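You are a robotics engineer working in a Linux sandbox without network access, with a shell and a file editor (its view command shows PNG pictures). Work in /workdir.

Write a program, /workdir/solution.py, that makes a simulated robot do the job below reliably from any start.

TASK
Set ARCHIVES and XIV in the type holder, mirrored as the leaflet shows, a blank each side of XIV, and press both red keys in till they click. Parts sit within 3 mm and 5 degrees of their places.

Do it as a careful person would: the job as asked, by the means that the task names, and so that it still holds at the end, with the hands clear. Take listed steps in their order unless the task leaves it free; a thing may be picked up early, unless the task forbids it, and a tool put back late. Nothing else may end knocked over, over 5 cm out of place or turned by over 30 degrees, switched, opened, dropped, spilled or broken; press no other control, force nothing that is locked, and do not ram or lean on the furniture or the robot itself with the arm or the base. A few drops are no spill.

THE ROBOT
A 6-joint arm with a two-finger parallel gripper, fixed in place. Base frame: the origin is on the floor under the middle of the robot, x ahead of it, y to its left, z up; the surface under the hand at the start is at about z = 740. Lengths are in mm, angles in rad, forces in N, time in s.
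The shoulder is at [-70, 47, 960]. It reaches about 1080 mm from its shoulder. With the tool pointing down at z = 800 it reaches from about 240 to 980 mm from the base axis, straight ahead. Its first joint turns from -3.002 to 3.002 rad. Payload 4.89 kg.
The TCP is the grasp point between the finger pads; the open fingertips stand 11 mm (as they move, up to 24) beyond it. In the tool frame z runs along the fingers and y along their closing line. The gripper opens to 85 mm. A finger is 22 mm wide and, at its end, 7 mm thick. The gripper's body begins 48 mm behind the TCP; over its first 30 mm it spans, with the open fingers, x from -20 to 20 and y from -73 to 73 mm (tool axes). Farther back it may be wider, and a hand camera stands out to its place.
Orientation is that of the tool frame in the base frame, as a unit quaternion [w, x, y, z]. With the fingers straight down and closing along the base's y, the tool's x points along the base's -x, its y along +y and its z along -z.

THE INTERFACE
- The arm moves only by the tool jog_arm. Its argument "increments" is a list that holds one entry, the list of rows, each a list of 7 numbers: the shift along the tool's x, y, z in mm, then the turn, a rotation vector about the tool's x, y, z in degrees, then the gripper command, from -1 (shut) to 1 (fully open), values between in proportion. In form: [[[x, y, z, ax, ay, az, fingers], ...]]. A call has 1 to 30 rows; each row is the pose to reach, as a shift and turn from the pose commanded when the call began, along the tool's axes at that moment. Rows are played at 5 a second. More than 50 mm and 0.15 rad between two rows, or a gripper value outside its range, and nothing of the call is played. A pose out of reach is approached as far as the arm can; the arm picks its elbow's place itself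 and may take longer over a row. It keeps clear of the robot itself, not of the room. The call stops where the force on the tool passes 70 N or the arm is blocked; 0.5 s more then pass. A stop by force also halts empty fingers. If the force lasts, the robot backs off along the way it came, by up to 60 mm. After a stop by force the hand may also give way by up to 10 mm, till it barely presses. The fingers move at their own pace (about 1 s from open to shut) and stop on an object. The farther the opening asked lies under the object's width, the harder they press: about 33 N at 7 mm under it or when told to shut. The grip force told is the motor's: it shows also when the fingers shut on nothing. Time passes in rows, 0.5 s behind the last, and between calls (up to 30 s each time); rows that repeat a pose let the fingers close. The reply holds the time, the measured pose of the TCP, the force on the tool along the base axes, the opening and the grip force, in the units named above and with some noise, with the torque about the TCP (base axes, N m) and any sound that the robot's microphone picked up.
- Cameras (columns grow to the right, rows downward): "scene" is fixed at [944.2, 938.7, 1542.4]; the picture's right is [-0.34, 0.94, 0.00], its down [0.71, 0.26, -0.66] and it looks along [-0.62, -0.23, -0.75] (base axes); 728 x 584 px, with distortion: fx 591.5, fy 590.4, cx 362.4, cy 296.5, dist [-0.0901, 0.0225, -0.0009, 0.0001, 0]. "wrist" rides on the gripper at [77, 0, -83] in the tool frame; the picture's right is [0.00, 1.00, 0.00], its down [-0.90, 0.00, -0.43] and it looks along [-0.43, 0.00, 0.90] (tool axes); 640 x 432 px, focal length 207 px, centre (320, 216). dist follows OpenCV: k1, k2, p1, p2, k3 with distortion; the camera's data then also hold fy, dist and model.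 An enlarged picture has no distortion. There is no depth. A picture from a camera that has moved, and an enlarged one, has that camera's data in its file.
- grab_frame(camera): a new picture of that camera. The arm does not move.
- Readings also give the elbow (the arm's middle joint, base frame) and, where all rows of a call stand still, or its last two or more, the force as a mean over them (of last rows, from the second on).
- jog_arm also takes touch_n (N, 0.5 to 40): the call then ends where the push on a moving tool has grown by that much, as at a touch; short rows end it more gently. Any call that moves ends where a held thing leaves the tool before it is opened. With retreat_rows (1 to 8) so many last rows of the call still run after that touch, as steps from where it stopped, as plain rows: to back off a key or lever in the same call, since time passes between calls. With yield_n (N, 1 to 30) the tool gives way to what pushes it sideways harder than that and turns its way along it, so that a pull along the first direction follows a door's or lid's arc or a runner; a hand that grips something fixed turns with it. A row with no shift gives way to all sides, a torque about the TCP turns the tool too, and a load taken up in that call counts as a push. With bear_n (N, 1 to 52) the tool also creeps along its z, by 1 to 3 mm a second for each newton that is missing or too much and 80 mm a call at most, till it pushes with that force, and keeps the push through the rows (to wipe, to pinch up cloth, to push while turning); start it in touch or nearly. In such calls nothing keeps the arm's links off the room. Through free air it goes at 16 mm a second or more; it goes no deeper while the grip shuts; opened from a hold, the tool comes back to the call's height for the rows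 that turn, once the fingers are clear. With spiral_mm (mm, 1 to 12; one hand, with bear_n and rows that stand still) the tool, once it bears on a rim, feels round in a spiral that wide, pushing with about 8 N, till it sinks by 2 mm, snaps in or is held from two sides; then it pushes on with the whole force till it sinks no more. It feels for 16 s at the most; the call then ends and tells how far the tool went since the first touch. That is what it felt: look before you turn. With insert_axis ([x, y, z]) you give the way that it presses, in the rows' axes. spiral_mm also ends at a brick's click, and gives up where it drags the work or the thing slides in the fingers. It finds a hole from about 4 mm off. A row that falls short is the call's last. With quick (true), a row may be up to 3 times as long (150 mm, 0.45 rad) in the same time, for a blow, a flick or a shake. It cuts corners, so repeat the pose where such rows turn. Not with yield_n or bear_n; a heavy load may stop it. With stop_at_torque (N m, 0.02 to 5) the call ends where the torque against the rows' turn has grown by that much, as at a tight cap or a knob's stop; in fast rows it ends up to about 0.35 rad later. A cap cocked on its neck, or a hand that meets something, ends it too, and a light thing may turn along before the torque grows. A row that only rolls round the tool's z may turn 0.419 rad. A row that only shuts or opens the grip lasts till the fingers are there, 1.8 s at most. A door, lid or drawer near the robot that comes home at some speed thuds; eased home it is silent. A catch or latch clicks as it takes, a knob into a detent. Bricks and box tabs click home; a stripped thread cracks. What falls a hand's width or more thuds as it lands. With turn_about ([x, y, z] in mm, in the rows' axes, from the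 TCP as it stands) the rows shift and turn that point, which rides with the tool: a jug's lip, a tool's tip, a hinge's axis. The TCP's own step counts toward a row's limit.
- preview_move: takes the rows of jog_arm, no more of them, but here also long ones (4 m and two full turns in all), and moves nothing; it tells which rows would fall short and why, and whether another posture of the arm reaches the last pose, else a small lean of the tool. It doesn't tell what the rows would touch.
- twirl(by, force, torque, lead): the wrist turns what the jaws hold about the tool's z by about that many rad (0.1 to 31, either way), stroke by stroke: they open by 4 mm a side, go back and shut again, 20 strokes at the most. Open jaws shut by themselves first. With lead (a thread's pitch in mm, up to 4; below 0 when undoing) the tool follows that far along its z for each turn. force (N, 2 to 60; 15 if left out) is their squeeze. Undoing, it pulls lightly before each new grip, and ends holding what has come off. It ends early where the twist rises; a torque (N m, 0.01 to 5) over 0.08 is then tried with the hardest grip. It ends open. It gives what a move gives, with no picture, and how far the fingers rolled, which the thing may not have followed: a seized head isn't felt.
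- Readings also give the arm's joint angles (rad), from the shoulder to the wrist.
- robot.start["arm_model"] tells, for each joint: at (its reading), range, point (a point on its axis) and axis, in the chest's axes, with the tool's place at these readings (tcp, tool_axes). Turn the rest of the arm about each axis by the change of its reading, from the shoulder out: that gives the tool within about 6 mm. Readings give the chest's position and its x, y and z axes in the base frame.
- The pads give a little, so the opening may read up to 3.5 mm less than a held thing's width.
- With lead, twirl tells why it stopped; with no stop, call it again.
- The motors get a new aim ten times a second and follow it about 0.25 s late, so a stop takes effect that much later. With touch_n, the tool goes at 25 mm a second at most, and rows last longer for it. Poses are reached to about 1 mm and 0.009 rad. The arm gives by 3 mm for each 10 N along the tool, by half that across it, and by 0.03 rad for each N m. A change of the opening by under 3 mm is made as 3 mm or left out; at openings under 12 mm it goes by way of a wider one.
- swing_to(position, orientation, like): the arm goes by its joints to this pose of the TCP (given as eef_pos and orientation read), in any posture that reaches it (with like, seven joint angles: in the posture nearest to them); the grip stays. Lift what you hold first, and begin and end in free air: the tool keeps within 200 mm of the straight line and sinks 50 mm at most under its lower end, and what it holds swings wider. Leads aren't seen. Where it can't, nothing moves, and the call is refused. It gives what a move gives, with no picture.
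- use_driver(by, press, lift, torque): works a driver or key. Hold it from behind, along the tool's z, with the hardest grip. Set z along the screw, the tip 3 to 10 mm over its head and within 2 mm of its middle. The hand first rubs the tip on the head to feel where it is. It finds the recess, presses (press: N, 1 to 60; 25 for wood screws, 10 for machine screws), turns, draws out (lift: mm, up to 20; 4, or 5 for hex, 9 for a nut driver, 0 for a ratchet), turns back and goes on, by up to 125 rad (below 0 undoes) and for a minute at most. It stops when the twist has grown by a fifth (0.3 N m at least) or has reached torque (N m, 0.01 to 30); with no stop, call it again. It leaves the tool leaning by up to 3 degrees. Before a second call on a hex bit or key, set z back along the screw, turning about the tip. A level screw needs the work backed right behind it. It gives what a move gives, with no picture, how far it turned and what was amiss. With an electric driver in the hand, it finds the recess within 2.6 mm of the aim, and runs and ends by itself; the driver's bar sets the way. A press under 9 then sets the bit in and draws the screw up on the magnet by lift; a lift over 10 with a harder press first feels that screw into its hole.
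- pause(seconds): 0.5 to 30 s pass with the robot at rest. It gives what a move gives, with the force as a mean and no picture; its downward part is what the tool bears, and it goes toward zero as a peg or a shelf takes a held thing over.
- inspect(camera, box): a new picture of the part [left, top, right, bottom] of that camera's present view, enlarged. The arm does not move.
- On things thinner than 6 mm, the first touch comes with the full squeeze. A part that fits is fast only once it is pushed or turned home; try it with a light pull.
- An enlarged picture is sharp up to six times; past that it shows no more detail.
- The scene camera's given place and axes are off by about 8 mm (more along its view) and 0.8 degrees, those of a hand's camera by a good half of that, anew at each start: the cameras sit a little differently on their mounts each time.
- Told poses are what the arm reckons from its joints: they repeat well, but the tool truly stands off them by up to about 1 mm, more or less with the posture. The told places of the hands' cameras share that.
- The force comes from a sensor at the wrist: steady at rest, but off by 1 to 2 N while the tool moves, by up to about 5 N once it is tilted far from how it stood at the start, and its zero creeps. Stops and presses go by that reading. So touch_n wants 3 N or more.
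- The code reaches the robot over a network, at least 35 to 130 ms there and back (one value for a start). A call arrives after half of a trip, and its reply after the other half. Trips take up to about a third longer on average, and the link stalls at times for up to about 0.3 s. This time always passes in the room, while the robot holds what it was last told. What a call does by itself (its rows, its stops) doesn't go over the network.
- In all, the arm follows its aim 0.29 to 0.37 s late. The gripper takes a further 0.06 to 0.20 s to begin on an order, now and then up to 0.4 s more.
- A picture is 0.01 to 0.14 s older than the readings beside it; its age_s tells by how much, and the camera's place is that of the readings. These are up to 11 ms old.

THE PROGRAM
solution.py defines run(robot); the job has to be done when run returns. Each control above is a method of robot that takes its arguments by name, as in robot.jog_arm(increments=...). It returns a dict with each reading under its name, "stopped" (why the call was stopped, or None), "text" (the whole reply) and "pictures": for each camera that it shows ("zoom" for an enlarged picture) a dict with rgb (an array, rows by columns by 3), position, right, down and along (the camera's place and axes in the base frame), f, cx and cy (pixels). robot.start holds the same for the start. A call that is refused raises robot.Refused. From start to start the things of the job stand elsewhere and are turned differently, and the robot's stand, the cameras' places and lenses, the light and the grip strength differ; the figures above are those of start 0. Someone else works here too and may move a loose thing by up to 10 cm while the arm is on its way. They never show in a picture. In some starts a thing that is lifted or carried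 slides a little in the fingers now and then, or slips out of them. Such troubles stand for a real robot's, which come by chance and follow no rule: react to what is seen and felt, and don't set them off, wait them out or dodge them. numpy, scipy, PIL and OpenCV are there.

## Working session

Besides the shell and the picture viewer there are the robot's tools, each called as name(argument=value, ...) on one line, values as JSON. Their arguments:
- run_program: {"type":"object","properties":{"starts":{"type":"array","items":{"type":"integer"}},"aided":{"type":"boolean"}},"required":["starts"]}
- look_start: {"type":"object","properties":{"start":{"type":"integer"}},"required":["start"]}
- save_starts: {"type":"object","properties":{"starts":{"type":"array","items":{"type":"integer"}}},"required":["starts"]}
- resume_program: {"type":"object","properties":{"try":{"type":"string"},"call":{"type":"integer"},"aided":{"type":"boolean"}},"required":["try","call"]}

Start 0 reads:
time_s: 0.0
eef_pos: [102.0, 508.0, 1029.6]
orientation: [0.0, 0.0, 1.0, 0.001]
force: [0.0, 0.0, 0.0]
wrist_torque: [0.0, 0.0, 0.0]
finger_gap: 85.3
grasp_force: 0.0
joint angles: [1.222, 0.038, 0.0, 1.826, 1.866, 1.569, 1.222]
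elbow: [58.9, 17.9, 1385.0]
chest position: [0.1, 0.1, 960.1]
chest axes: [[1.0, -0.0004, 0.0], [0.0004, 1.0, 0.0], [0.0, 0.0, 1.0]]
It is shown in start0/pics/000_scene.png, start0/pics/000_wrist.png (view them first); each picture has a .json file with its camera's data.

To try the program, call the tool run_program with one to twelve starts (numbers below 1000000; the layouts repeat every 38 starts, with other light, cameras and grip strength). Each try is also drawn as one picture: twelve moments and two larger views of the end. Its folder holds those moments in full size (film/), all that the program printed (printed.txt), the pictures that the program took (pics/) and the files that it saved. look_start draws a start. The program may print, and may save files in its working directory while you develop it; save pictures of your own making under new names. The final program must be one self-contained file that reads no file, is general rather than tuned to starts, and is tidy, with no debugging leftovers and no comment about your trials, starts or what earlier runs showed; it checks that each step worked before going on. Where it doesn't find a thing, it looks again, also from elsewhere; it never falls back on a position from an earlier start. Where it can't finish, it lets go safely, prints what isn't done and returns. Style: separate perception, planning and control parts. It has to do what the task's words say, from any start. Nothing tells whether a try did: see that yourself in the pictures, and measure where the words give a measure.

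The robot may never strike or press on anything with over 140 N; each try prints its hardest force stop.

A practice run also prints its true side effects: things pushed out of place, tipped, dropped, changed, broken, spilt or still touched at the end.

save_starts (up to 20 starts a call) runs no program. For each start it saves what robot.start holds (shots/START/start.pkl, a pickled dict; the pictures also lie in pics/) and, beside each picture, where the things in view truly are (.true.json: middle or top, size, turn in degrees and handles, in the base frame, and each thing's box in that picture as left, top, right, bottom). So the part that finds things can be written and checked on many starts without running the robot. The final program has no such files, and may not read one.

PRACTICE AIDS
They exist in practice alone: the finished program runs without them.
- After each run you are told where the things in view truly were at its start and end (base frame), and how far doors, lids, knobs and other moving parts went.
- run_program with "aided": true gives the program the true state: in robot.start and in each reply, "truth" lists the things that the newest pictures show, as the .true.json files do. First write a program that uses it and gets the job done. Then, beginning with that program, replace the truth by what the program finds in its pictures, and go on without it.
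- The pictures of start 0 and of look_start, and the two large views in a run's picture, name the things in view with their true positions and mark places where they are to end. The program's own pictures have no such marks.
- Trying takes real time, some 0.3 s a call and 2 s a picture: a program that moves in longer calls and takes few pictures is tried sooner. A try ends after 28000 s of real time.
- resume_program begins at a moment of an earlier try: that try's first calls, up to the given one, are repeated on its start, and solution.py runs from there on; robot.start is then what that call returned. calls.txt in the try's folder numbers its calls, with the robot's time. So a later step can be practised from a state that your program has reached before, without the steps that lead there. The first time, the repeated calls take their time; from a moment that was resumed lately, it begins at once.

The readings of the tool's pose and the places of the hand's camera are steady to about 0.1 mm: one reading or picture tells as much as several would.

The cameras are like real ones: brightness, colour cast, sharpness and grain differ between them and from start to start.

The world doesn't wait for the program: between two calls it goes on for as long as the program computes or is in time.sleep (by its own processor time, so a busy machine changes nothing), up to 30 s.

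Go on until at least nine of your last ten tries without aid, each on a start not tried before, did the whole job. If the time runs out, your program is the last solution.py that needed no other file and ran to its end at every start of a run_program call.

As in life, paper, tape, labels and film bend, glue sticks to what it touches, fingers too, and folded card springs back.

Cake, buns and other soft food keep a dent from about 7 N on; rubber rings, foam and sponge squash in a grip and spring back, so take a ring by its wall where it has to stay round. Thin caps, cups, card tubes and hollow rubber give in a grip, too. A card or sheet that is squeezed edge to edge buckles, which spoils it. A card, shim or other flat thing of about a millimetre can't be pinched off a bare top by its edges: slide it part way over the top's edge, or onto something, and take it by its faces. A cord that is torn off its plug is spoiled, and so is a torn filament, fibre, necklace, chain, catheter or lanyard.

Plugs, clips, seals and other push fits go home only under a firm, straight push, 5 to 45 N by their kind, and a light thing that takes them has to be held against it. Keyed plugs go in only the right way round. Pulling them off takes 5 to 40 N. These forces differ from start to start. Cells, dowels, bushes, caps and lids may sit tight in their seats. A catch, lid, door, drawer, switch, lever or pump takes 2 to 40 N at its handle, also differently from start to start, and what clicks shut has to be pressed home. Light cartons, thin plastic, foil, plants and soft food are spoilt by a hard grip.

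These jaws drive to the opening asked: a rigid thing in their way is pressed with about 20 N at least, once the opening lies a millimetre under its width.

```bash
cd /workdir; ls -laR . | head -50; cat start0/pics/*.json; nproc; python3 -c "import cv2, scipy, numpy; print(cv2.__version__, scipy.__version__, numpy.__version__)"
```

```text
.:
total 16
drwxr-xr-x  4 agent agent 4096 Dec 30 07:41 .
drwxr-xr-x 22 root  root  4096 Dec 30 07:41 ..
drwxr-xr-x  2 agent agent 4096 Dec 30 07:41 pics
drwxr-xr-x  3 agent agent 4096 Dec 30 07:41 start0

./pics:
total 8
drwxr-xr-x 2 agent agent 4096 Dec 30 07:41 .
drwxr-xr-x 4 agent agent 4096 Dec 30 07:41 ..

./start0:
total 12
drwxr-xr-x 3 agent agent 4096 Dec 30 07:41 .
drwxr-xr-x 4 agent agent 4096 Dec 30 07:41 ..
drwxr-xr-x 2 agent agent 4096 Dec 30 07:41 pics

./start0/pics:
total 1052
drwxr-xr-x 2 agent agent   4096 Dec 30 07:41 .
drwxr-xr-x 3 agent agent   4096 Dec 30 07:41 ..
-rw-r--r-- 1 agent agent    274 Jan  1  1970 000_scene.json
-rw-r--r-- 1 agent agent 629224 Jan  1  1970 000_scene.png
-rw-r--r-- 1 agent agent    193 Jan  1  1970 000_wrist.json
-rw-r--r-- 1 agent agent 430073 Jan  1  1970 000_wrist.png
{"position": [944.2, 938.7, 1542.4], "right": [-0.3438, 0.939, 0.0], "down": [0.7059, 0.2584, -0.6595], "along": [-0.6193, -0.2267, -0.7517], "f": 591.5, "cx": 362.4, "cy": 296.5, "fy": 590.4, "dist": [-0.0901, 0.0225, -0.0009, 0.0001, 0], "model": "radial", "age_s": 0.059}{"position": [26.0, 509.2, 1112.7], "right": [-0.0012, 1.0, 0.0029], "down": [0.9031, -0.0002, 0.4295], "along": [0.4295, 0.0031, -0.9031], "f": 206.8, "cx": 320.0, "cy": 216.0, "age_s": 0.024}2
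4.12.0 1.16.1 2.3.5
```

View /workdir/start0/pics/000_scene.png

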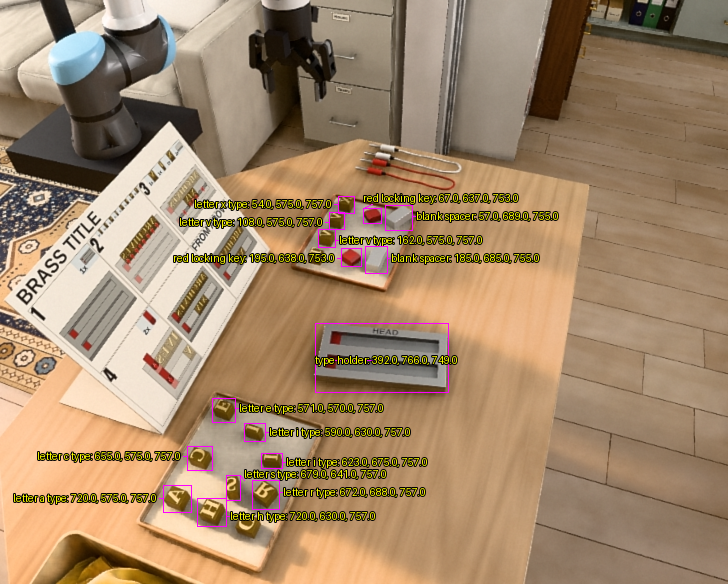

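View /workdir/start0/pics/000_wrist.png

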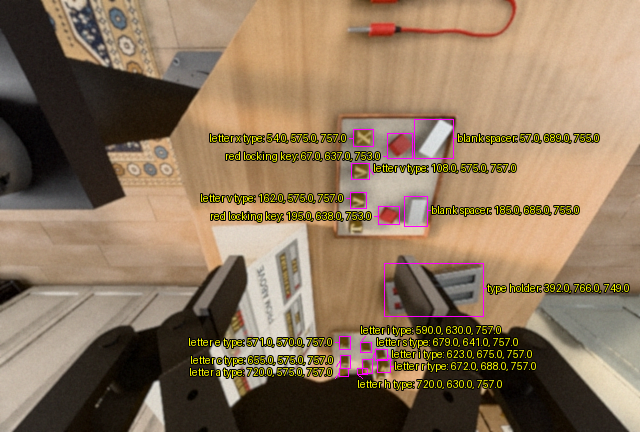

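save_starts(starts=[0,1,2,3,4,5,6,7,8,9,10,11,12,13,14,15,16,17,18,19])

```text
shots/0: start.pkl, pics/000_scene.true.json, pics/000_wrist.true.json
shots/1: start.pkl, pics/000_scene.true.json, pics/000_wrist.true.json
shots/2: start.pkl, pics/000_scene.true.json, pics/000_wrist.true.json
shots/3: start.pkl, pics/000_scene.true.json, pics/000_wrist.true.json
shots/4: start.pkl, pics/000_scene.true.json, pics/000_wrist.true.json
shots/5: start.pkl, pics/000_scene.true.json, pics/000_wrist.true.json
shots/6: start.pkl, pics/000_scene.true.json, pics/000_wrist.true.json
shots/7: start.pkl, pics/000_scene.true.json, pics/000_wrist.true.json
shots/8: start.pkl, pics/000_scene.true.json, pics/000_wrist.true.json
shots/9: start.pkl, pics/000_scene.true.json, pics/000_wrist.true.json
shots/10: start.pkl, pics/000_scene.true.json, pics/000_wrist.true.json
start 11: the simulator could not run this start; take another
shots/12: start.pkl, pics/000_scene.true.json, pics/000_wrist.true.json
shots/13: start.pkl, pics/000_scene.true.json, pics/000_wrist.true.json
shots/14: start.pkl, pics/000_scene.true.json, pics/000_wrist.true.json
shots/15: start.pkl, pics/000_scene.true.json, pics/000_wrist.true.json
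shots/16: start.pkl, pics/000_scene.true.json, pics/000_wrist.true.json
shots/17: start.pkl, pics/000_scene.true.json, pics/000_wrist.true.json
shots/18: start.pkl, pics/000_scene.true.json, pics/000_wrist.true.json
start 19: the simulator could not run this start; take another
```

look_start(start=1)

```text
time_s: 0.0
eef_pos: [-131.2, 426.4, 1074.1]
orientation: [-0.001, 0.0, 1.0, -0.001]
force: [0.0, 0.0, 0.0]
wrist_torque: [0.0, 0.0, 0.0]
finger_gap: 85.2
grasp_force: 0.1
joint angles: [1.7, -0.089, 0.0, 1.831, 1.74, 1.569, 1.702]
elbow: [57.9, -39.0, 1383.1]
chest position: [-0.0, 0.1, 959.9]
chest axes: [[1.0, -0.0004, 0.0], [0.0004, 1.0, 0.0], [0.0, 0.0, 1.0]]
pictures: runs/002_start1/pics/000_scene.png, runs/002_start1/pics/000_wrist.png
```

```bash
cd /workdir; ls shots/0 shots/0/pics; cat shots/0/pics/000_scene.true.json; echo; cat shots/0/pics/000_wrist.true.json; python3 -c "
import pickle
d=pickle.load(open('shots/0/start.pkl','rb'))
for k,v in d.items():
    if k=='pictures':
        for c,p in v.items(): print(c,{a:(b if a!='rgb' else b.shape) for a,b in p.items()})
    else: print(k,':',v)
"
```

```text
shots/0:
pics
start.pkl

shots/0/pics:
000_scene.json
000_scene.png
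000_scene.true.json
000_wrist.json
000_wrist.png
000_wrist.true.json
{"time_s": 0.0, "things": [{"name": "type holder", "centre": [392.0, 766.0, 749.0], "size": [208.0, 107.0, 18.0], "yaw": 103.0, "tilt": 0, "foot_top_z": [740.0, 758.0], "box": [315, 323, 448, 392]}, {"name": "letter a type", "centre": [720.0, 575.0, 757.0], "size": [23.0, 25.0, 23.0], "yaw": 180.0, "tilt": 0, "foot_top_z": [745.0, 768.0], "box": [163, 485, 191, 512]}, {"name": "letter r type", "centre": [672.0, 688.0, 757.0], "size": [24.0, 25.0, 23.0], "yaw": -104.0, "tilt": 0, "foot_top_z": [745.0, 768.0], "box": [252, 480, 279, 509]}, {"name": "letter c type", "centre": [655.0, 575.0, 757.0], "size": [20.0, 25.0, 23.0], "yaw": 180.0, "tilt": 0, "foot_top_z": [745.0, 768.0], "box": [187, 446, 212, 470]}, {"name": "letter h type", "centre": [720.0, 630.0, 757.0], "size": [25.0, 25.0, 23.0], "yaw": 180.0, "tilt": 0, "foot_top_z": [745.0, 768.0], "box": [197, 498, 226, 526]}, {"name": "letter i type", "centre": [623.0, 675.0, 757.0], "size": [12.0, 25.0, 23.0], "yaw": 16.0, "tilt": 0, "foot_top_z": [745.0, 768.0], "box": [261, 453, 282, 468]}, {"name": "letter v type", "centre": [162.0, 575.0, 757.0], "size": [23.0, 25.0, 23.0], "yaw": 180.0, "tilt": 0, "foot_top_z": [745.0, 768.0], "box": [318, 229, 335, 247]}, {"name": "letter e type", "centre": [571.0, 570.0, 757.0], "size": [20.0, 25.0, 23.0], "yaw": -2.0, "tilt": 0, "foot_top_z": [745.0, 768.0], "box": [212, 398, 235, 422]}, {"name": "letter s type", "centre": [679.0, 641.0, 757.0], "size": [16.0, 25.0, 23.0], "yaw": -62.0, "tilt": 0, "foot_top_z": [745.0, 768.0], "box": [226, 475, 240, 500]}, {"name": "blank spacer", "centre": [185.0, 685.0, 755.0], "size": [52.0, 25.0, 20.0], "yaw": 180.0, "tilt": 0, "foot_top_z": [745.0, 764.0], "box": [365, 246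, 387, 273]}, {"name": "letter x type", "centre": [54.0, 575.0, 757.0], "size": [23.0, 25.0, 23.0], "yaw": 180.0, "tilt": 0, "foot_top_z": [745.0, 768.0], "box": [338, 196, 354, 213]}, {"name": "letter i type", "centre": [590.0, 630.0, 757.0], "size": [12.0, 25.0, 23.0], "yaw": 180.0, "tilt": 0, "foot_top_z": [745.0, 768.0], "box": [244, 423, 265, 441]}, {"name": "letter v type", "centre": [108.0, 575.0, 757.0], "size": [23.0, 25.0, 23.0], "yaw": 180.0, "tilt": 0, "foot_top_z": [745.0, 768.0], "box": [329, 212, 344, 229]}, {"name": "blank spacer", "centre": [57.0, 689.0, 755.0], "size": [52.0, 25.0, 20.0], "yaw": -26.0, "tilt": 0, "foot_top_z": [745.0, 764.0], "box": [385, 205, 412, 230]}, {"name": "red locking key", "centre": [195.0, 638.0, 753.0], "size": [15.0, 25.0, 28.0], "yaw": 60.0, "tilt": 90, "foot_top_z": [745.0, 760.0], "box": [341, 248, 361, 266]}, {"name": "red locking key", "centre": [67.0, 637.0, 753.0], "size": [15.0, 25.0, 28.0], "yaw": -57.0, "tilt": 90, "foot_top_z": [745.0, 760.0], "box": [363, 208, 381, 223]}]}
{"time_s": 0.0, "things": [{"name": "type holder", "centre": [392.0, 766.0, 749.0], "size": [208.0, 107.0, 18.0], "yaw": 103.0, "tilt": 0, "foot_top_z": [740.0, 758.0], "box": [384, 263, 483, 316]}, {"name": "letter a type", "centre": [720.0, 575.0, 757.0], "size": [23.0, 25.0, 23.0], "yaw": 180.0, "tilt": 0, "foot_top_z": [745.0, 768.0], "box": [339, 368, 348, 376]}, {"name": "letter r type", "centre": [672.0, 688.0, 757.0], "size": [24.0, 25.0, 23.0], "yaw": -104.0, "tilt": 0, "foot_top_z": [745.0, 768.0], "box": [377, 359, 390, 372]}, {"name": "letter c type", "centre": [655.0, 575.0, 757.0], "size": [20.0, 25.0, 23.0], "yaw": 180.0, "tilt": 0, "foot_top_z": [745.0, 768.0], "box": [340, 355, 350, 368]}, {"name": "letter h type", "centre": [720.0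, 630.0, 757.0], "size": [25.0, 25.0, 23.0], "yaw": 180.0, "tilt": 0, "foot_top_z": [745.0, 768.0], "box": [357, 368, 367, 374]}, {"name": "letter i type", "centre": [623.0, 675.0, 757.0], "size": [12.0, 25.0, 23.0], "yaw": 16.0, "tilt": 0, "foot_top_z": [745.0, 768.0], "box": [375, 349, 387, 360]}, {"name": "letter v type", "centre": [162.0, 575.0, 757.0], "size": [23.0, 25.0, 23.0], "yaw": 180.0, "tilt": 0, "foot_top_z": [745.0, 768.0], "box": [350, 192, 366, 208]}, {"name": "letter e type", "centre": [571.0, 570.0, 757.0], "size": [20.0, 25.0, 23.0], "yaw": -2.0, "tilt": 0, "foot_top_z": [745.0, 768.0], "box": [339, 336, 350, 349]}, {"name": "letter s type", "centre": [679.0, 641.0, 757.0], "size": [16.0, 25.0, 23.0], "yaw": -62.0, "tilt": 0, "foot_top_z": [745.0, 768.0], "box": [362, 359, 372, 373]}, {"name": "blank spacer", "centre": [185.0, 685.0, 755.0], "size": [52.0, 25.0, 20.0], "yaw": 180.0, "tilt": 0, "foot_top_z": [745.0, 764.0], "box": [404, 196, 427, 226]}, {"name": "letter x type", "centre": [54.0, 575.0, 757.0], "size": [23.0, 25.0, 23.0], "yaw": 180.0, "tilt": 0, "foot_top_z": [745.0, 768.0], "box": [353, 129, 373, 146]}, {"name": "letter i type", "centre": [590.0, 630.0, 757.0], "size": [12.0, 25.0, 23.0], "yaw": 180.0, "tilt": 0, "foot_top_z": [745.0, 768.0], "box": [360, 342, 371, 352]}, {"name": "letter v type", "centre": [108.0, 575.0, 757.0], "size": [23.0, 25.0, 23.0], "yaw": 180.0, "tilt": 0, "foot_top_z": [745.0, 768.0], "box": [351, 163, 369, 179]}, {"name": "blank spacer", "centre": [57.0, 689.0, 755.0], "size": [52.0, 25.0, 20.0], "yaw": -26.0, "tilt": 0, "foot_top_z": [745.0, 764.0], "box": [414, 119, 453, 158]}, {"name": "red locking key", "centre": [195.0, 638.0, 753.0], "size": [15.0, 25.0, 28.0], "yaw": 60.0, "tilt": 90, "foot_top_z": [745.0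, 760.0], "box": [378, 206, 399, 224]}, {"name": "red locking key", "centre": [67.0, 637.0, 753.0], "size": [15.0, 25.0, 28.0], "yaw": -57.0, "tilt": 90, "foot_top_z": [745.0, 760.0], "box": [387, 133, 412, 158]}]}stopped : None
text : time_s: 0.0
eef_pos: [102.0, 508.0, 1029.6]
orientation: [0.0, 0.0, 1.0, 0.001]
force: [0.0, 0.0, 0.0]
wrist_torque: [0.0, 0.0, 0.0]
finger_gap: 85.3
grasp_force: 0.0
joint angles: [1.222, 0.038, 0.0, 1.826, 1.866, 1.569, 1.222]
elbow: [58.9, 17.9, 1385.0]
chest position: [0.1, 0.1, 960.1]
chest axes: [[1.0, -0.0004, 0.0], [0.0004, 1.0, 0.0], [0.0, 0.0, 1.0]]
time_s : 0.0
eef_pos : [102.0, 508.0, 1029.6]
orientation : [0.0, 0.0, 1.0, 0.001]
force : [0.0, 0.0, 0.0]
wrist_torque : [0.0, 0.0, 0.0]
finger_gap : 85.3
grasp_force : 0.0
joint angles : [1.222, 0.038, 0.0, 1.826, 1.866, 1.569, 1.222]
elbow : [58.9, 17.9, 1385.0]
chest position : [0.1, 0.1, 960.1]
chest axes : [[1.0, -0.0004, 0.0], [0.0004, 1.0, 0.0], [0.0, 0.0, 1.0]]
scene {'position': array([ 944.2,  938.7, 1542.4]), 'right': array([-0.3438,  0.939 ,  0.    ]), 'down': array([ 0.7059,  0.2584, -0.6595]), 'along': array([-0.6193, -0.2267, -0.7517]), 'f': 591.5, 'cx': 362.4, 'cy': 296.5, 'fy': 590.4, 'dist': array([-0.0901,  0.0225, -0.0009,  0.0001,  0.    ]), 'model': 'radial', 'age_s': 0.059, 'rgb': (584, 728, 3)}
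wrist {'position': array([  26. ,  509.2, 1112.7]), 'right': array([-0.0012,  1.    ,  0.0029]), 'down': array([ 9.031e-01, -2.000e-04,  4.295e-01]), 'along': array([ 0.4295,  0.0031, -0.9031]), 'f': 206.8, 'cx': 320.0, 'cy': 216.0, 'age_s': 0.024, 'rgb': (432, 640, 3)}
arm_model : {'at': [1.22208, 0.0384, 0.0, 1.82561, 1.86541, 1.56957, 1.22243], 'range': [[-2.96706, 2.96706], [-1.65806, 1.95477], [0.0, 0.0], [0.03491, 2.86234], [-1.15192, 4.76475], [-2.96706, 2.96706], [-3.05433, 3.05433]], 'point': [[60.0, 0.0, 0.0], [-69.7, 47.1, 0.0], [-69.7, 47.1, 0.0], [59.0, 17.7, 424.7], [187.2, 370.4, 311.4], [67.8, 413.8, 311.4], [101.9, 507.9, 211.5]], 'axis': [[0.0, 0.0, 1.0], [-0.9398, 0.3416, 0.0], [0.0, 0.0, 0.0], [-0.9398, 0.3416, 0.0], [0.9398, -0.3416, 0.0], [-0.3416, -0.9398, -0.0013], [-0.0007, 0.0017, -1.0]], 'slides': [False, False, False, False, False, False, False], 'tcp': [101.8, 508.2, 69.5], 'tool_axes': [[-1.0, 0.0003, 0.0007], [0.0003, 1.0, 0.0017], [-0.0007, 0.0017, -1.0]]}
```

View /workdir/runs/002_start1/pics/000_scene.png

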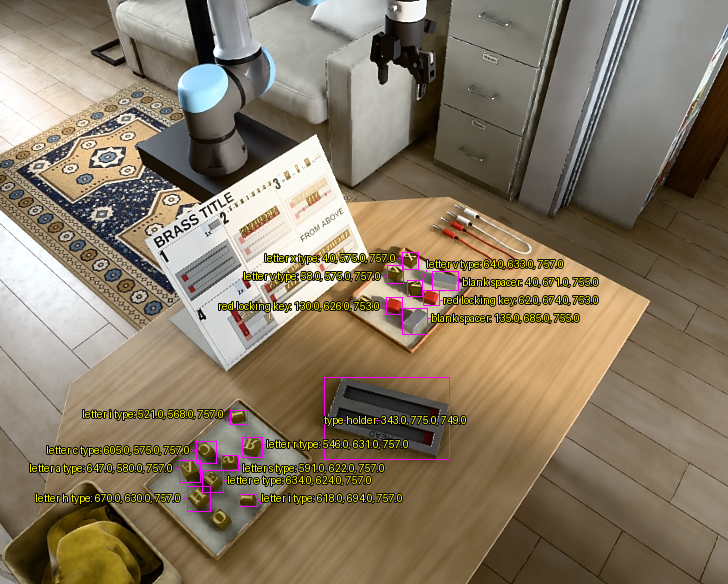

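```bash
cd /workdir; cat > solution.py <<'EOF'
import numpy as np, pickle
from PIL import Image
def run(robot):
    for i,box in enumerate([[0,110,290,440],[0,240,150,400],[80,170,200,300],[120,130,270,290],[130,230,270,380],[100,290,220,420],[300,300,460,410],[130,385,330,580],[285,185,425,295]]):
        r=robot.inspect(camera='scene',box=box)
        p=r['pictures']['zoom']
        print(box,{k:(v if k!='rgb' else v.shape) for k,v in p.items()}, r.keys())
    r=robot.inspect(camera='wrist',box=[320,100,470,250])
    p=r['pictures']['zoom']
    print({k:(v if k!='rgb' else v.shape) for k,v in p.items()})
    print(r['text'])
EOF
```

```text
(no output)
```

run_program(starts=[0])

```text
start 0: the program ran to its end; ended at 2 s after 10 calls; force stops 0; side effects: none; picture: runs/003_start0/film.png
truly, at the start (base frame, mm): type holder middle [392.0, 766.0, 749.0], turned 103.0 degrees; letter a type middle [720.0, 575.0, 757.0], turned 180.0 degrees; letter r type middle [672.0, 688.0, 757.0], turned -104.0 degrees; letter c type middle [655.0, 575.0, 757.0], turned 180.0 degrees; letter h type middle [720.0, 630.0, 757.0], turned 180.0 degrees; letter i type middle [623.0, 675.0, 757.0], turned 16.0 degrees; letter v type middle [162.0, 575.0, 757.0], turned 180.0 degrees; letter e type middle [571.0, 570.0, 757.0], turned -2.0 degrees; letter s type middle [679.0, 641.0, 757.0], turned -62.0 degrees; blank spacer middle [185.0, 685.0, 755.0], turned 180.0 degrees; letter x type middle [54.0, 575.0, 757.0], turned 180.0 degrees; letter i type middle [590.0, 630.0, 757.0], turned 180.0 degrees; letter v type middle [108.0, 575.0, 757.0], turned 180.0 degrees; blank spacer middle [57.0, 689.0, 755.0], turned -26.0 degrees; red locking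 key middle [195.0, 638.0, 753.0], turned 60.0 degrees; red locking key middle [67.0, 637.0, 753.0], turned -57.0 degrees
truly, at the end (base frame, mm): type holder middle [392.0, 766.0, 749.0], turned 103.0 degrees; letter a type middle [720.0, 575.0, 757.0], turned 180.0 degrees; letter r type middle [672.0, 688.0, 757.0], turned -104.0 degrees; letter c type middle [655.0, 575.0, 757.0], turned 180.0 degrees; letter h type middle [720.0, 630.0, 757.0], turned 180.0 degrees; letter i type middle [623.0, 675.0, 757.0], turned 16.0 degrees; letter v type middle [162.0, 575.0, 757.0], turned 180.0 degrees; letter e type middle [571.0, 570.0, 757.0], turned -2.0 degrees; letter s type middle [679.0, 641.0, 757.0], turned -62.0 degrees; blank spacer middle [185.0, 685.0, 755.0], turned 180.0 degrees; letter x type middle [54.0, 575.0, 757.0], turned 180.0 degrees; letter i type middle [590.0, 630.0, 757.0], turned 180.0 degrees; letter v type middle [108.0, 575.0, 757.0], turned 180.0 degrees; blank spacer middle [57.0, 689.0, 755.0], turned -26.0 degrees; red locking key middle [195.0, 638.0, 753.0], turned 60.0 degrees; red locking key middle [67.0, 637.0, 753.0], turned -57.0 degrees
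n': array([ 944.2,  938.7, 1542.4]), 'right': array([-0.3438,  0.939 ,  0.    ]), 'down': array([ 0.7059,  0.2584, -0.6595]), 'along': array([-0.6193, -0.2267, -0.7517]), 'f': 2098.6, 'cx': 967.6, 'cy': 604.1, 'age_s': 0.071, 'rgb': (581, 728, 3)} dict_keys(['stopped', 'text', '3.55 times; it has an f, cx and cy of its own', 'pictures'])
[130, 230, 270, 380] {'position': array([ 944.2,  938.7, 1542.4]), 'right': array([-0.3438,  0.939 ,  0.    ]), 'down': array([ 0.7059,  0.2584, -0.6595]), 'along': array([-0.6193, -0.2267, -0.7517]), 'f': 2252.2, 'cx': 989.9, 'cy': 257.0, 'age_s': 0.042, 'rgb': (581, 728, 3)} dict_keys(['stopped', 'text', '3.81 times; it has an f, cx and cy of its own', 'pictures'])
[100, 290, 220, 420] {'position': array([ 944.2,  938.7, 1542.4]), 'right': array([-0.3438,  0.939 ,  0.    ]), 'down': array([ 0.7059,  0.2584, -0.6595]), 'along': array([-0.6193, -0.2267, -0.7517]), 'f': 2581.6, 'cx': 1261.8, 'cy': 28.2, 'age_s': 0.09, 'rgb': (581, 728, 3)} dict_keys(['stopped', 'text', '4.36 times; it has an f, cx and cy of its own', 'pictures'])
[300, 300, 460, 410] {'position': array([ 944.2,  938.7, 1542.4]), 'right': array([-0.3438,  0.939 ,  0.    ]), 'down': array([ 0.7059,  0.2584, -0.6595]), 'along': array([-0.6193, -0.2267, -0.7517]), 'f': 2677.2, 'cx': 283.6, 'cy': 23.4, 'age_s': 0.097, 'rgb': (581, 728, 3)} dict_keys(['stopped', 'text', '4.53 times; it has an f, cx and cy of its own', 'pictures'])
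[130, 385, 330, 580] {'position': array([ 944.2,  938.7, 1542.4]), 'right': array([-0.3438,  0.939 ,  0.    ]), 'down': array([ 0.7059,  0.2584, -0.6595]), 'along': array([-0.6193, -0.2267, -0.7517]), 'f': 1672.5, 'cx': 750.2, 'cy': -251.5, 'age_s': 0.065, 'rgb': (581, 728, 3)} dict_keys(['stopped', 'text', '2.83 times; it has an f, cx and cy of its own', 'pictures'])
[285, 185, 425, 295] {'position': array([ 944.2,  938.7, 1542.4]), 'right': array([-0.3438,  0.939 ,  0.    ]), 'down': array([ 0.7059,  0.2584, -0.6595]), 'along': array([-0.6193, -0.2267, -0.7517]), 'f': 3062.9, 'cx': 402.5, 'cy': 584.8, 'age_s': 0.102, 'rgb': (581, 728, 3)} dict_keys(['stopped', 'text', '5.18 times; it has an f, cx and cy of its own', 'pictures'])
{'position': array([  25.8,  509.2, 1112.7]), 'right': array([-0.0011,  1.    ,  0.0029]), 'down': array([ 9.031e-01, -3.000e-04,  4.295e-01]), 'along': array([ 0.4295,  0.0031, -0.9031]), 'f': 595.5, 'cx': 104.0, 'cy': 334.1, 'age_s': 0.038, 'rgb': (432, 640, 3)}
2.88 times; it has an f, cx and cy of its own
```

```bash
cd /workdir; ls runs/003_start0 runs/003_start0/pics; cat runs/003_start0/calls.txt
```

```text
runs/003_start0:
calls.txt
film
film.png
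pics
printed.txt
solution.py

runs/003_start0/pics:
000_scene.json
000_scene.png
000_wrist.json
000_wrist.png
001_zoom.json
001_zoom.png
002_zoom.json
002_zoom.png
003_zoom.json
003_zoom.png
004_zoom.json
004_zoom.png
005_zoom.json
005_zoom.png
006_zoom.json
006_zoom.png
007_zoom.json
007_zoom.png
008_zoom.json
008_zoom.png
009_zoom.json
009_zoom.png
010_zoom.json
010_zoom.png
1 0.1 s inspect
2 0.3 s inspect
3 0.4 s inspect
4 0.6 s inspect
5 0.8 s inspect
6 1.0 s inspect
7 1.1 s inspect
8 1.4 s inspect
9 1.6 s inspect
10 1.7 s inspect
```

View /workdir/runs/003_start0/film.png

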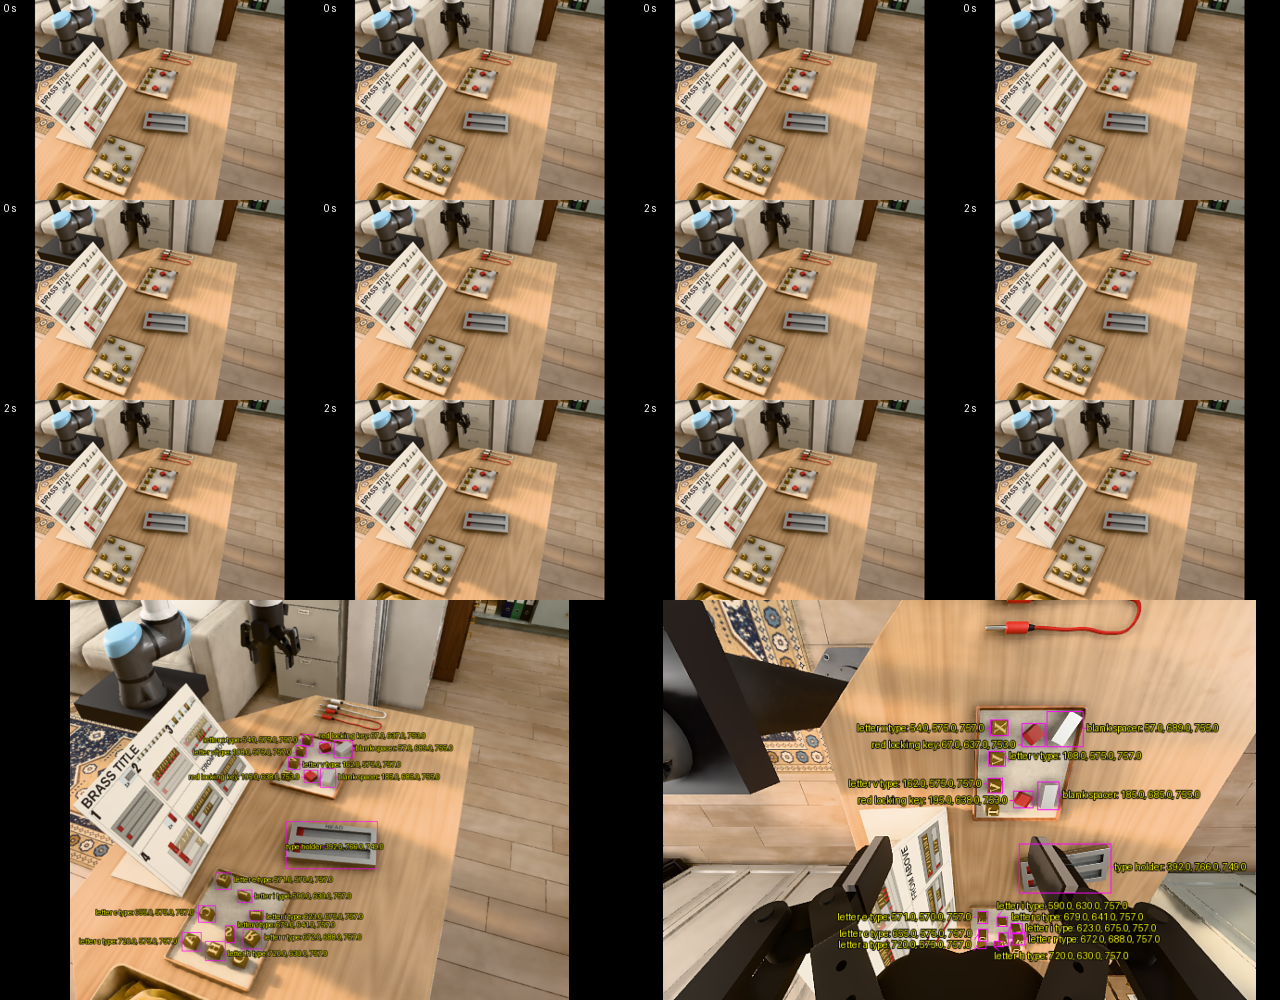

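View /workdir/runs/003_start0/pics/001_zoom.png

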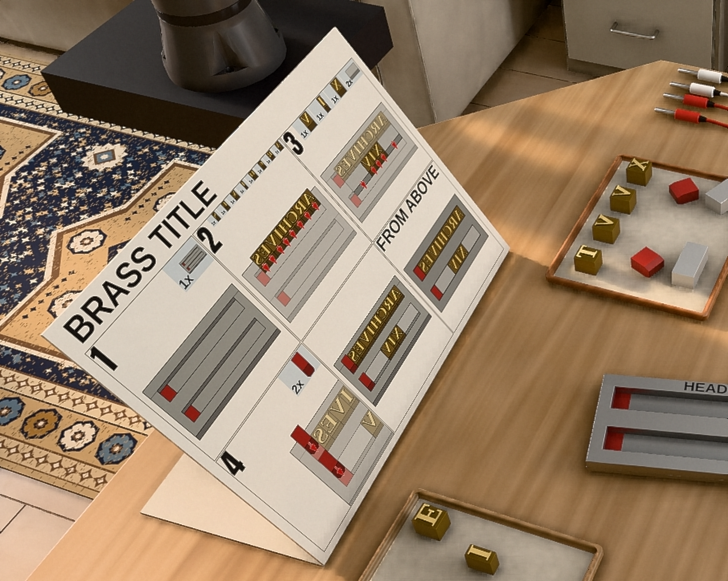

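View /workdir/runs/003_start0/pics/007_zoom.png

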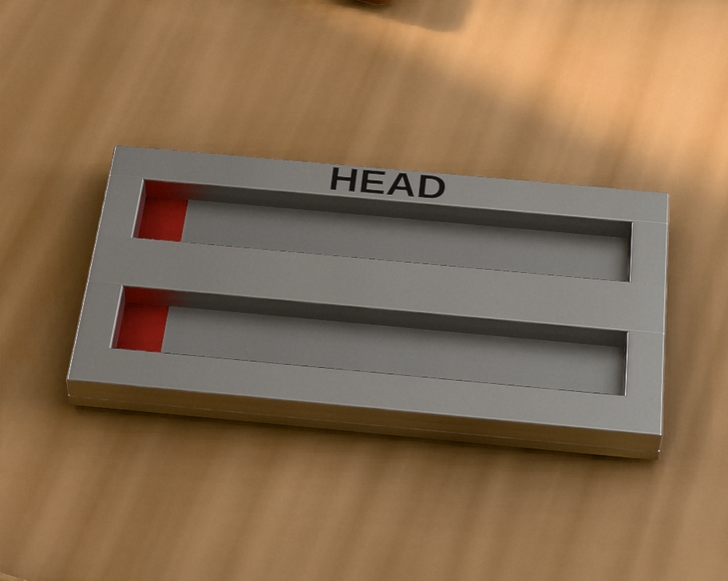

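View /workdir/runs/003_start0/pics/008_zoom.png

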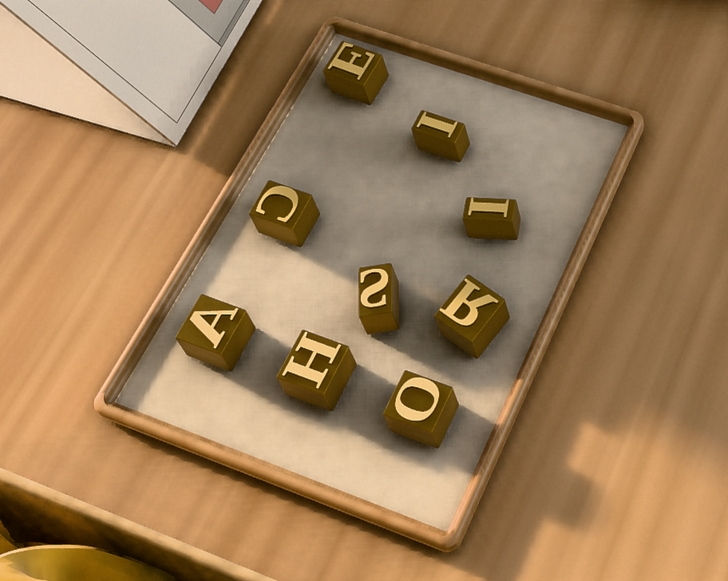

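View /workdir/runs/003_start0/pics/009_zoom.png

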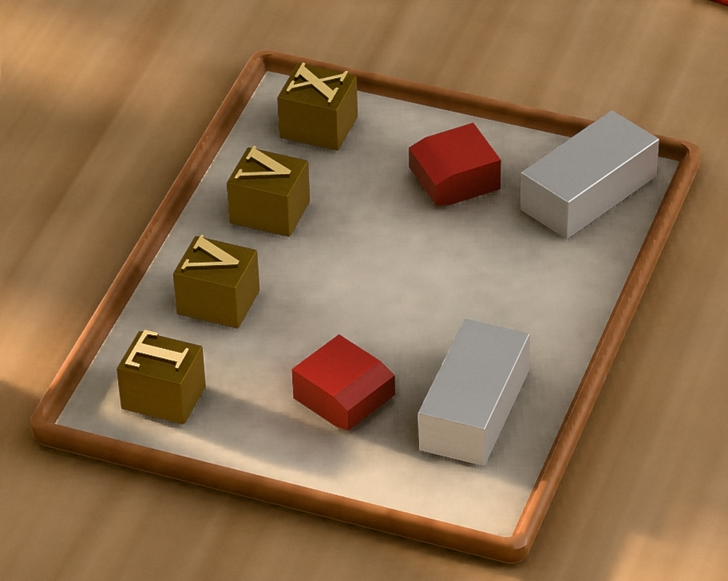

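```bash
cd /workdir; mkdir -p dev; cat > dev/leaf.py <<'EOF'
import json, numpy as np, cv2
d='runs/003_start0/pics/'
def K(n):
    j=json.load(open(d+'%03d_zoom.json'%n)); return np.array([[j['f'],0,j['cx']],[0,j['f'],j['cy']],[0,0,1]])
src=np.float32([[42,333],[335,27],[510,252],[323,565]])
W,H=1700,1150
dst=np.float32([[0,0],[W,0],[W,H],[0,H]])
H1=cv2.getPerspectiveTransform(src,dst)
out=cv2.warpPerspective(cv2.imread(d+'001_zoom.png'),H1,(W,H),flags=cv2.INTER_CUBIC)
for n in [2,4,5,3,6]:
    Hn=H1@K(1)@np.linalg.inv(K(n))
    im=cv2.imread(d+'%03d_zoom.png'%n)
    w=cv2.warpPerspective(im,Hn,(W,H),flags=cv2.INTER_CUBIC)
    m=cv2.warpPerspective(np.ones(im.shape[:2],np.uint8),Hn,(W,H),flags=cv2.INTER_NEAREST)
    m=cv2.erode(m,np.ones((9,9)))
    out[m>0]=w[m>0]
cv2.imwrite('dev/leaf.png',out)
EOF
python3 dev/leaf.py
```

```text
(no output)
```

View /workdir/dev/leaf.png

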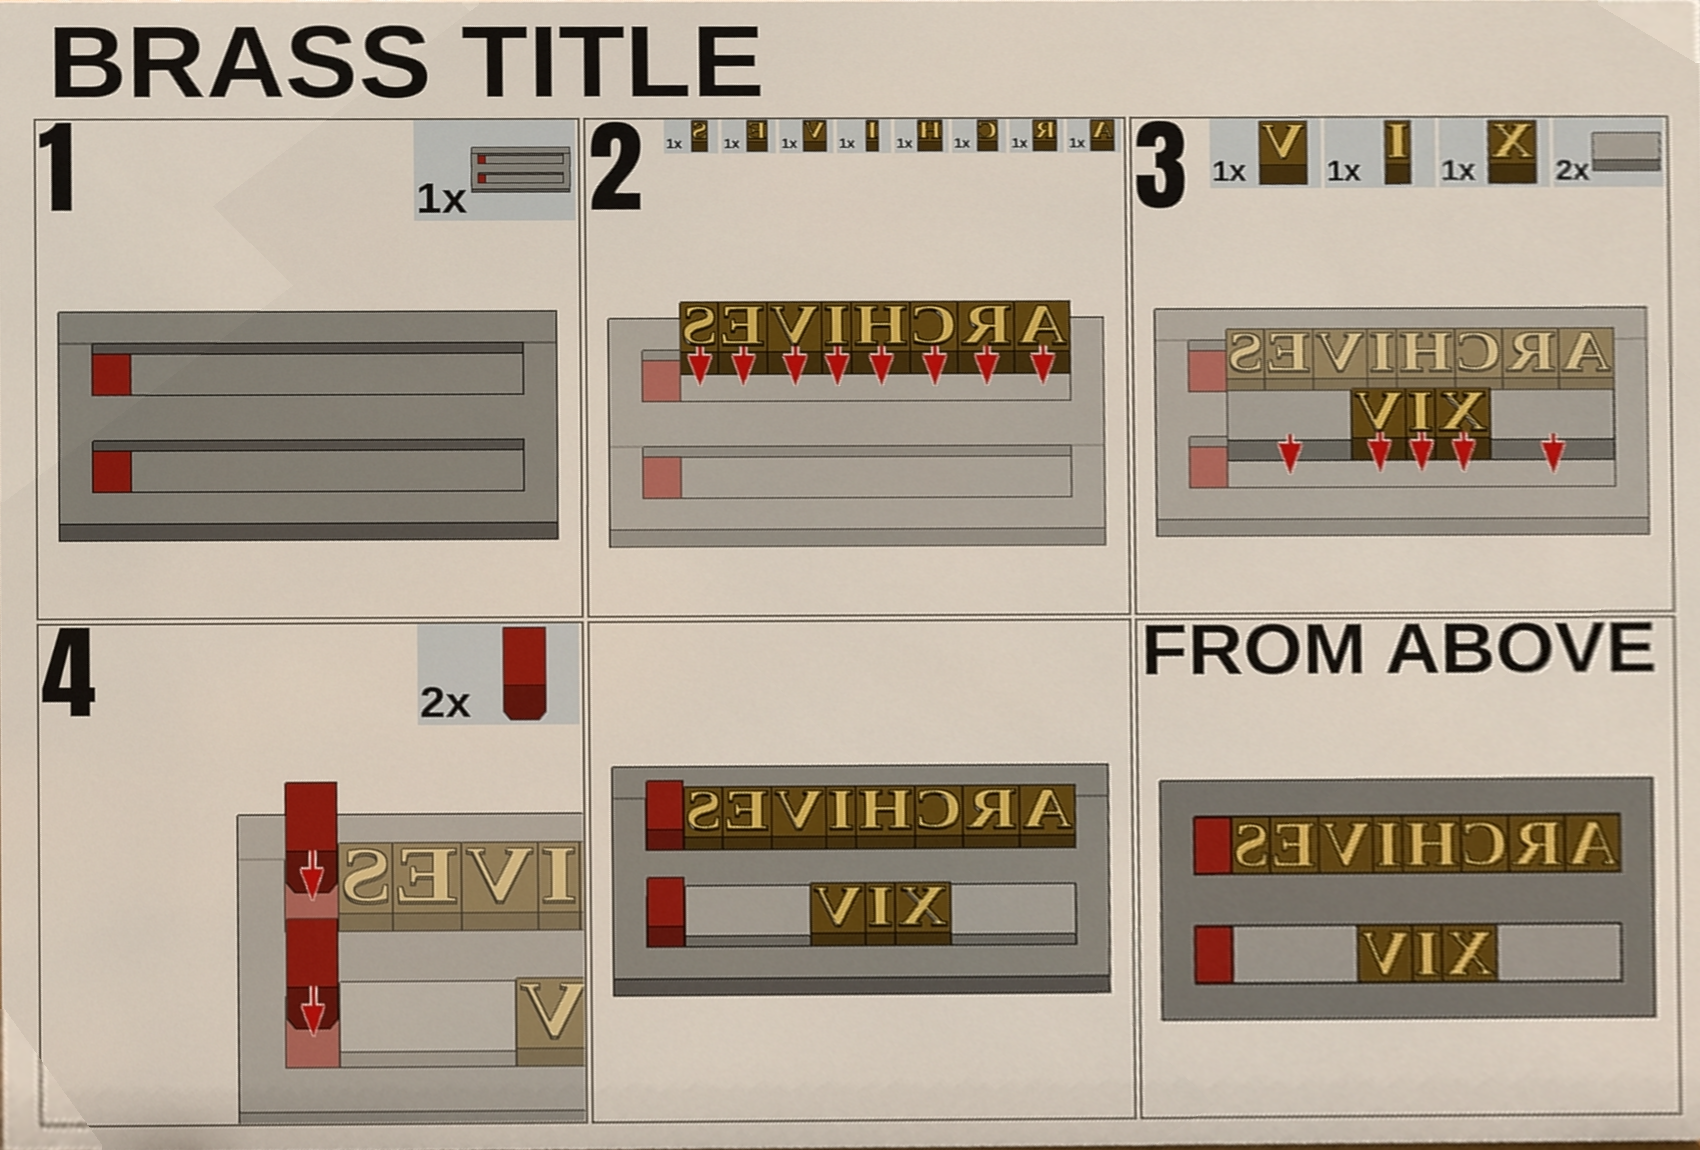

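save_starts(starts=[20,21,22,23,24])

```text
shots/20: start.pkl, pics/000_scene.true.json, pics/000_wrist.true.json
shots/21: start.pkl, pics/000_scene.true.json, pics/000_wrist.true.json
shots/22: start.pkl, pics/000_scene.true.json, pics/000_wrist.true.json
shots/23: start.pkl, pics/000_scene.true.json, pics/000_wrist.true.json
shots/24: start.pkl, pics/000_scene.true.json, pics/000_wrist.true.json
```

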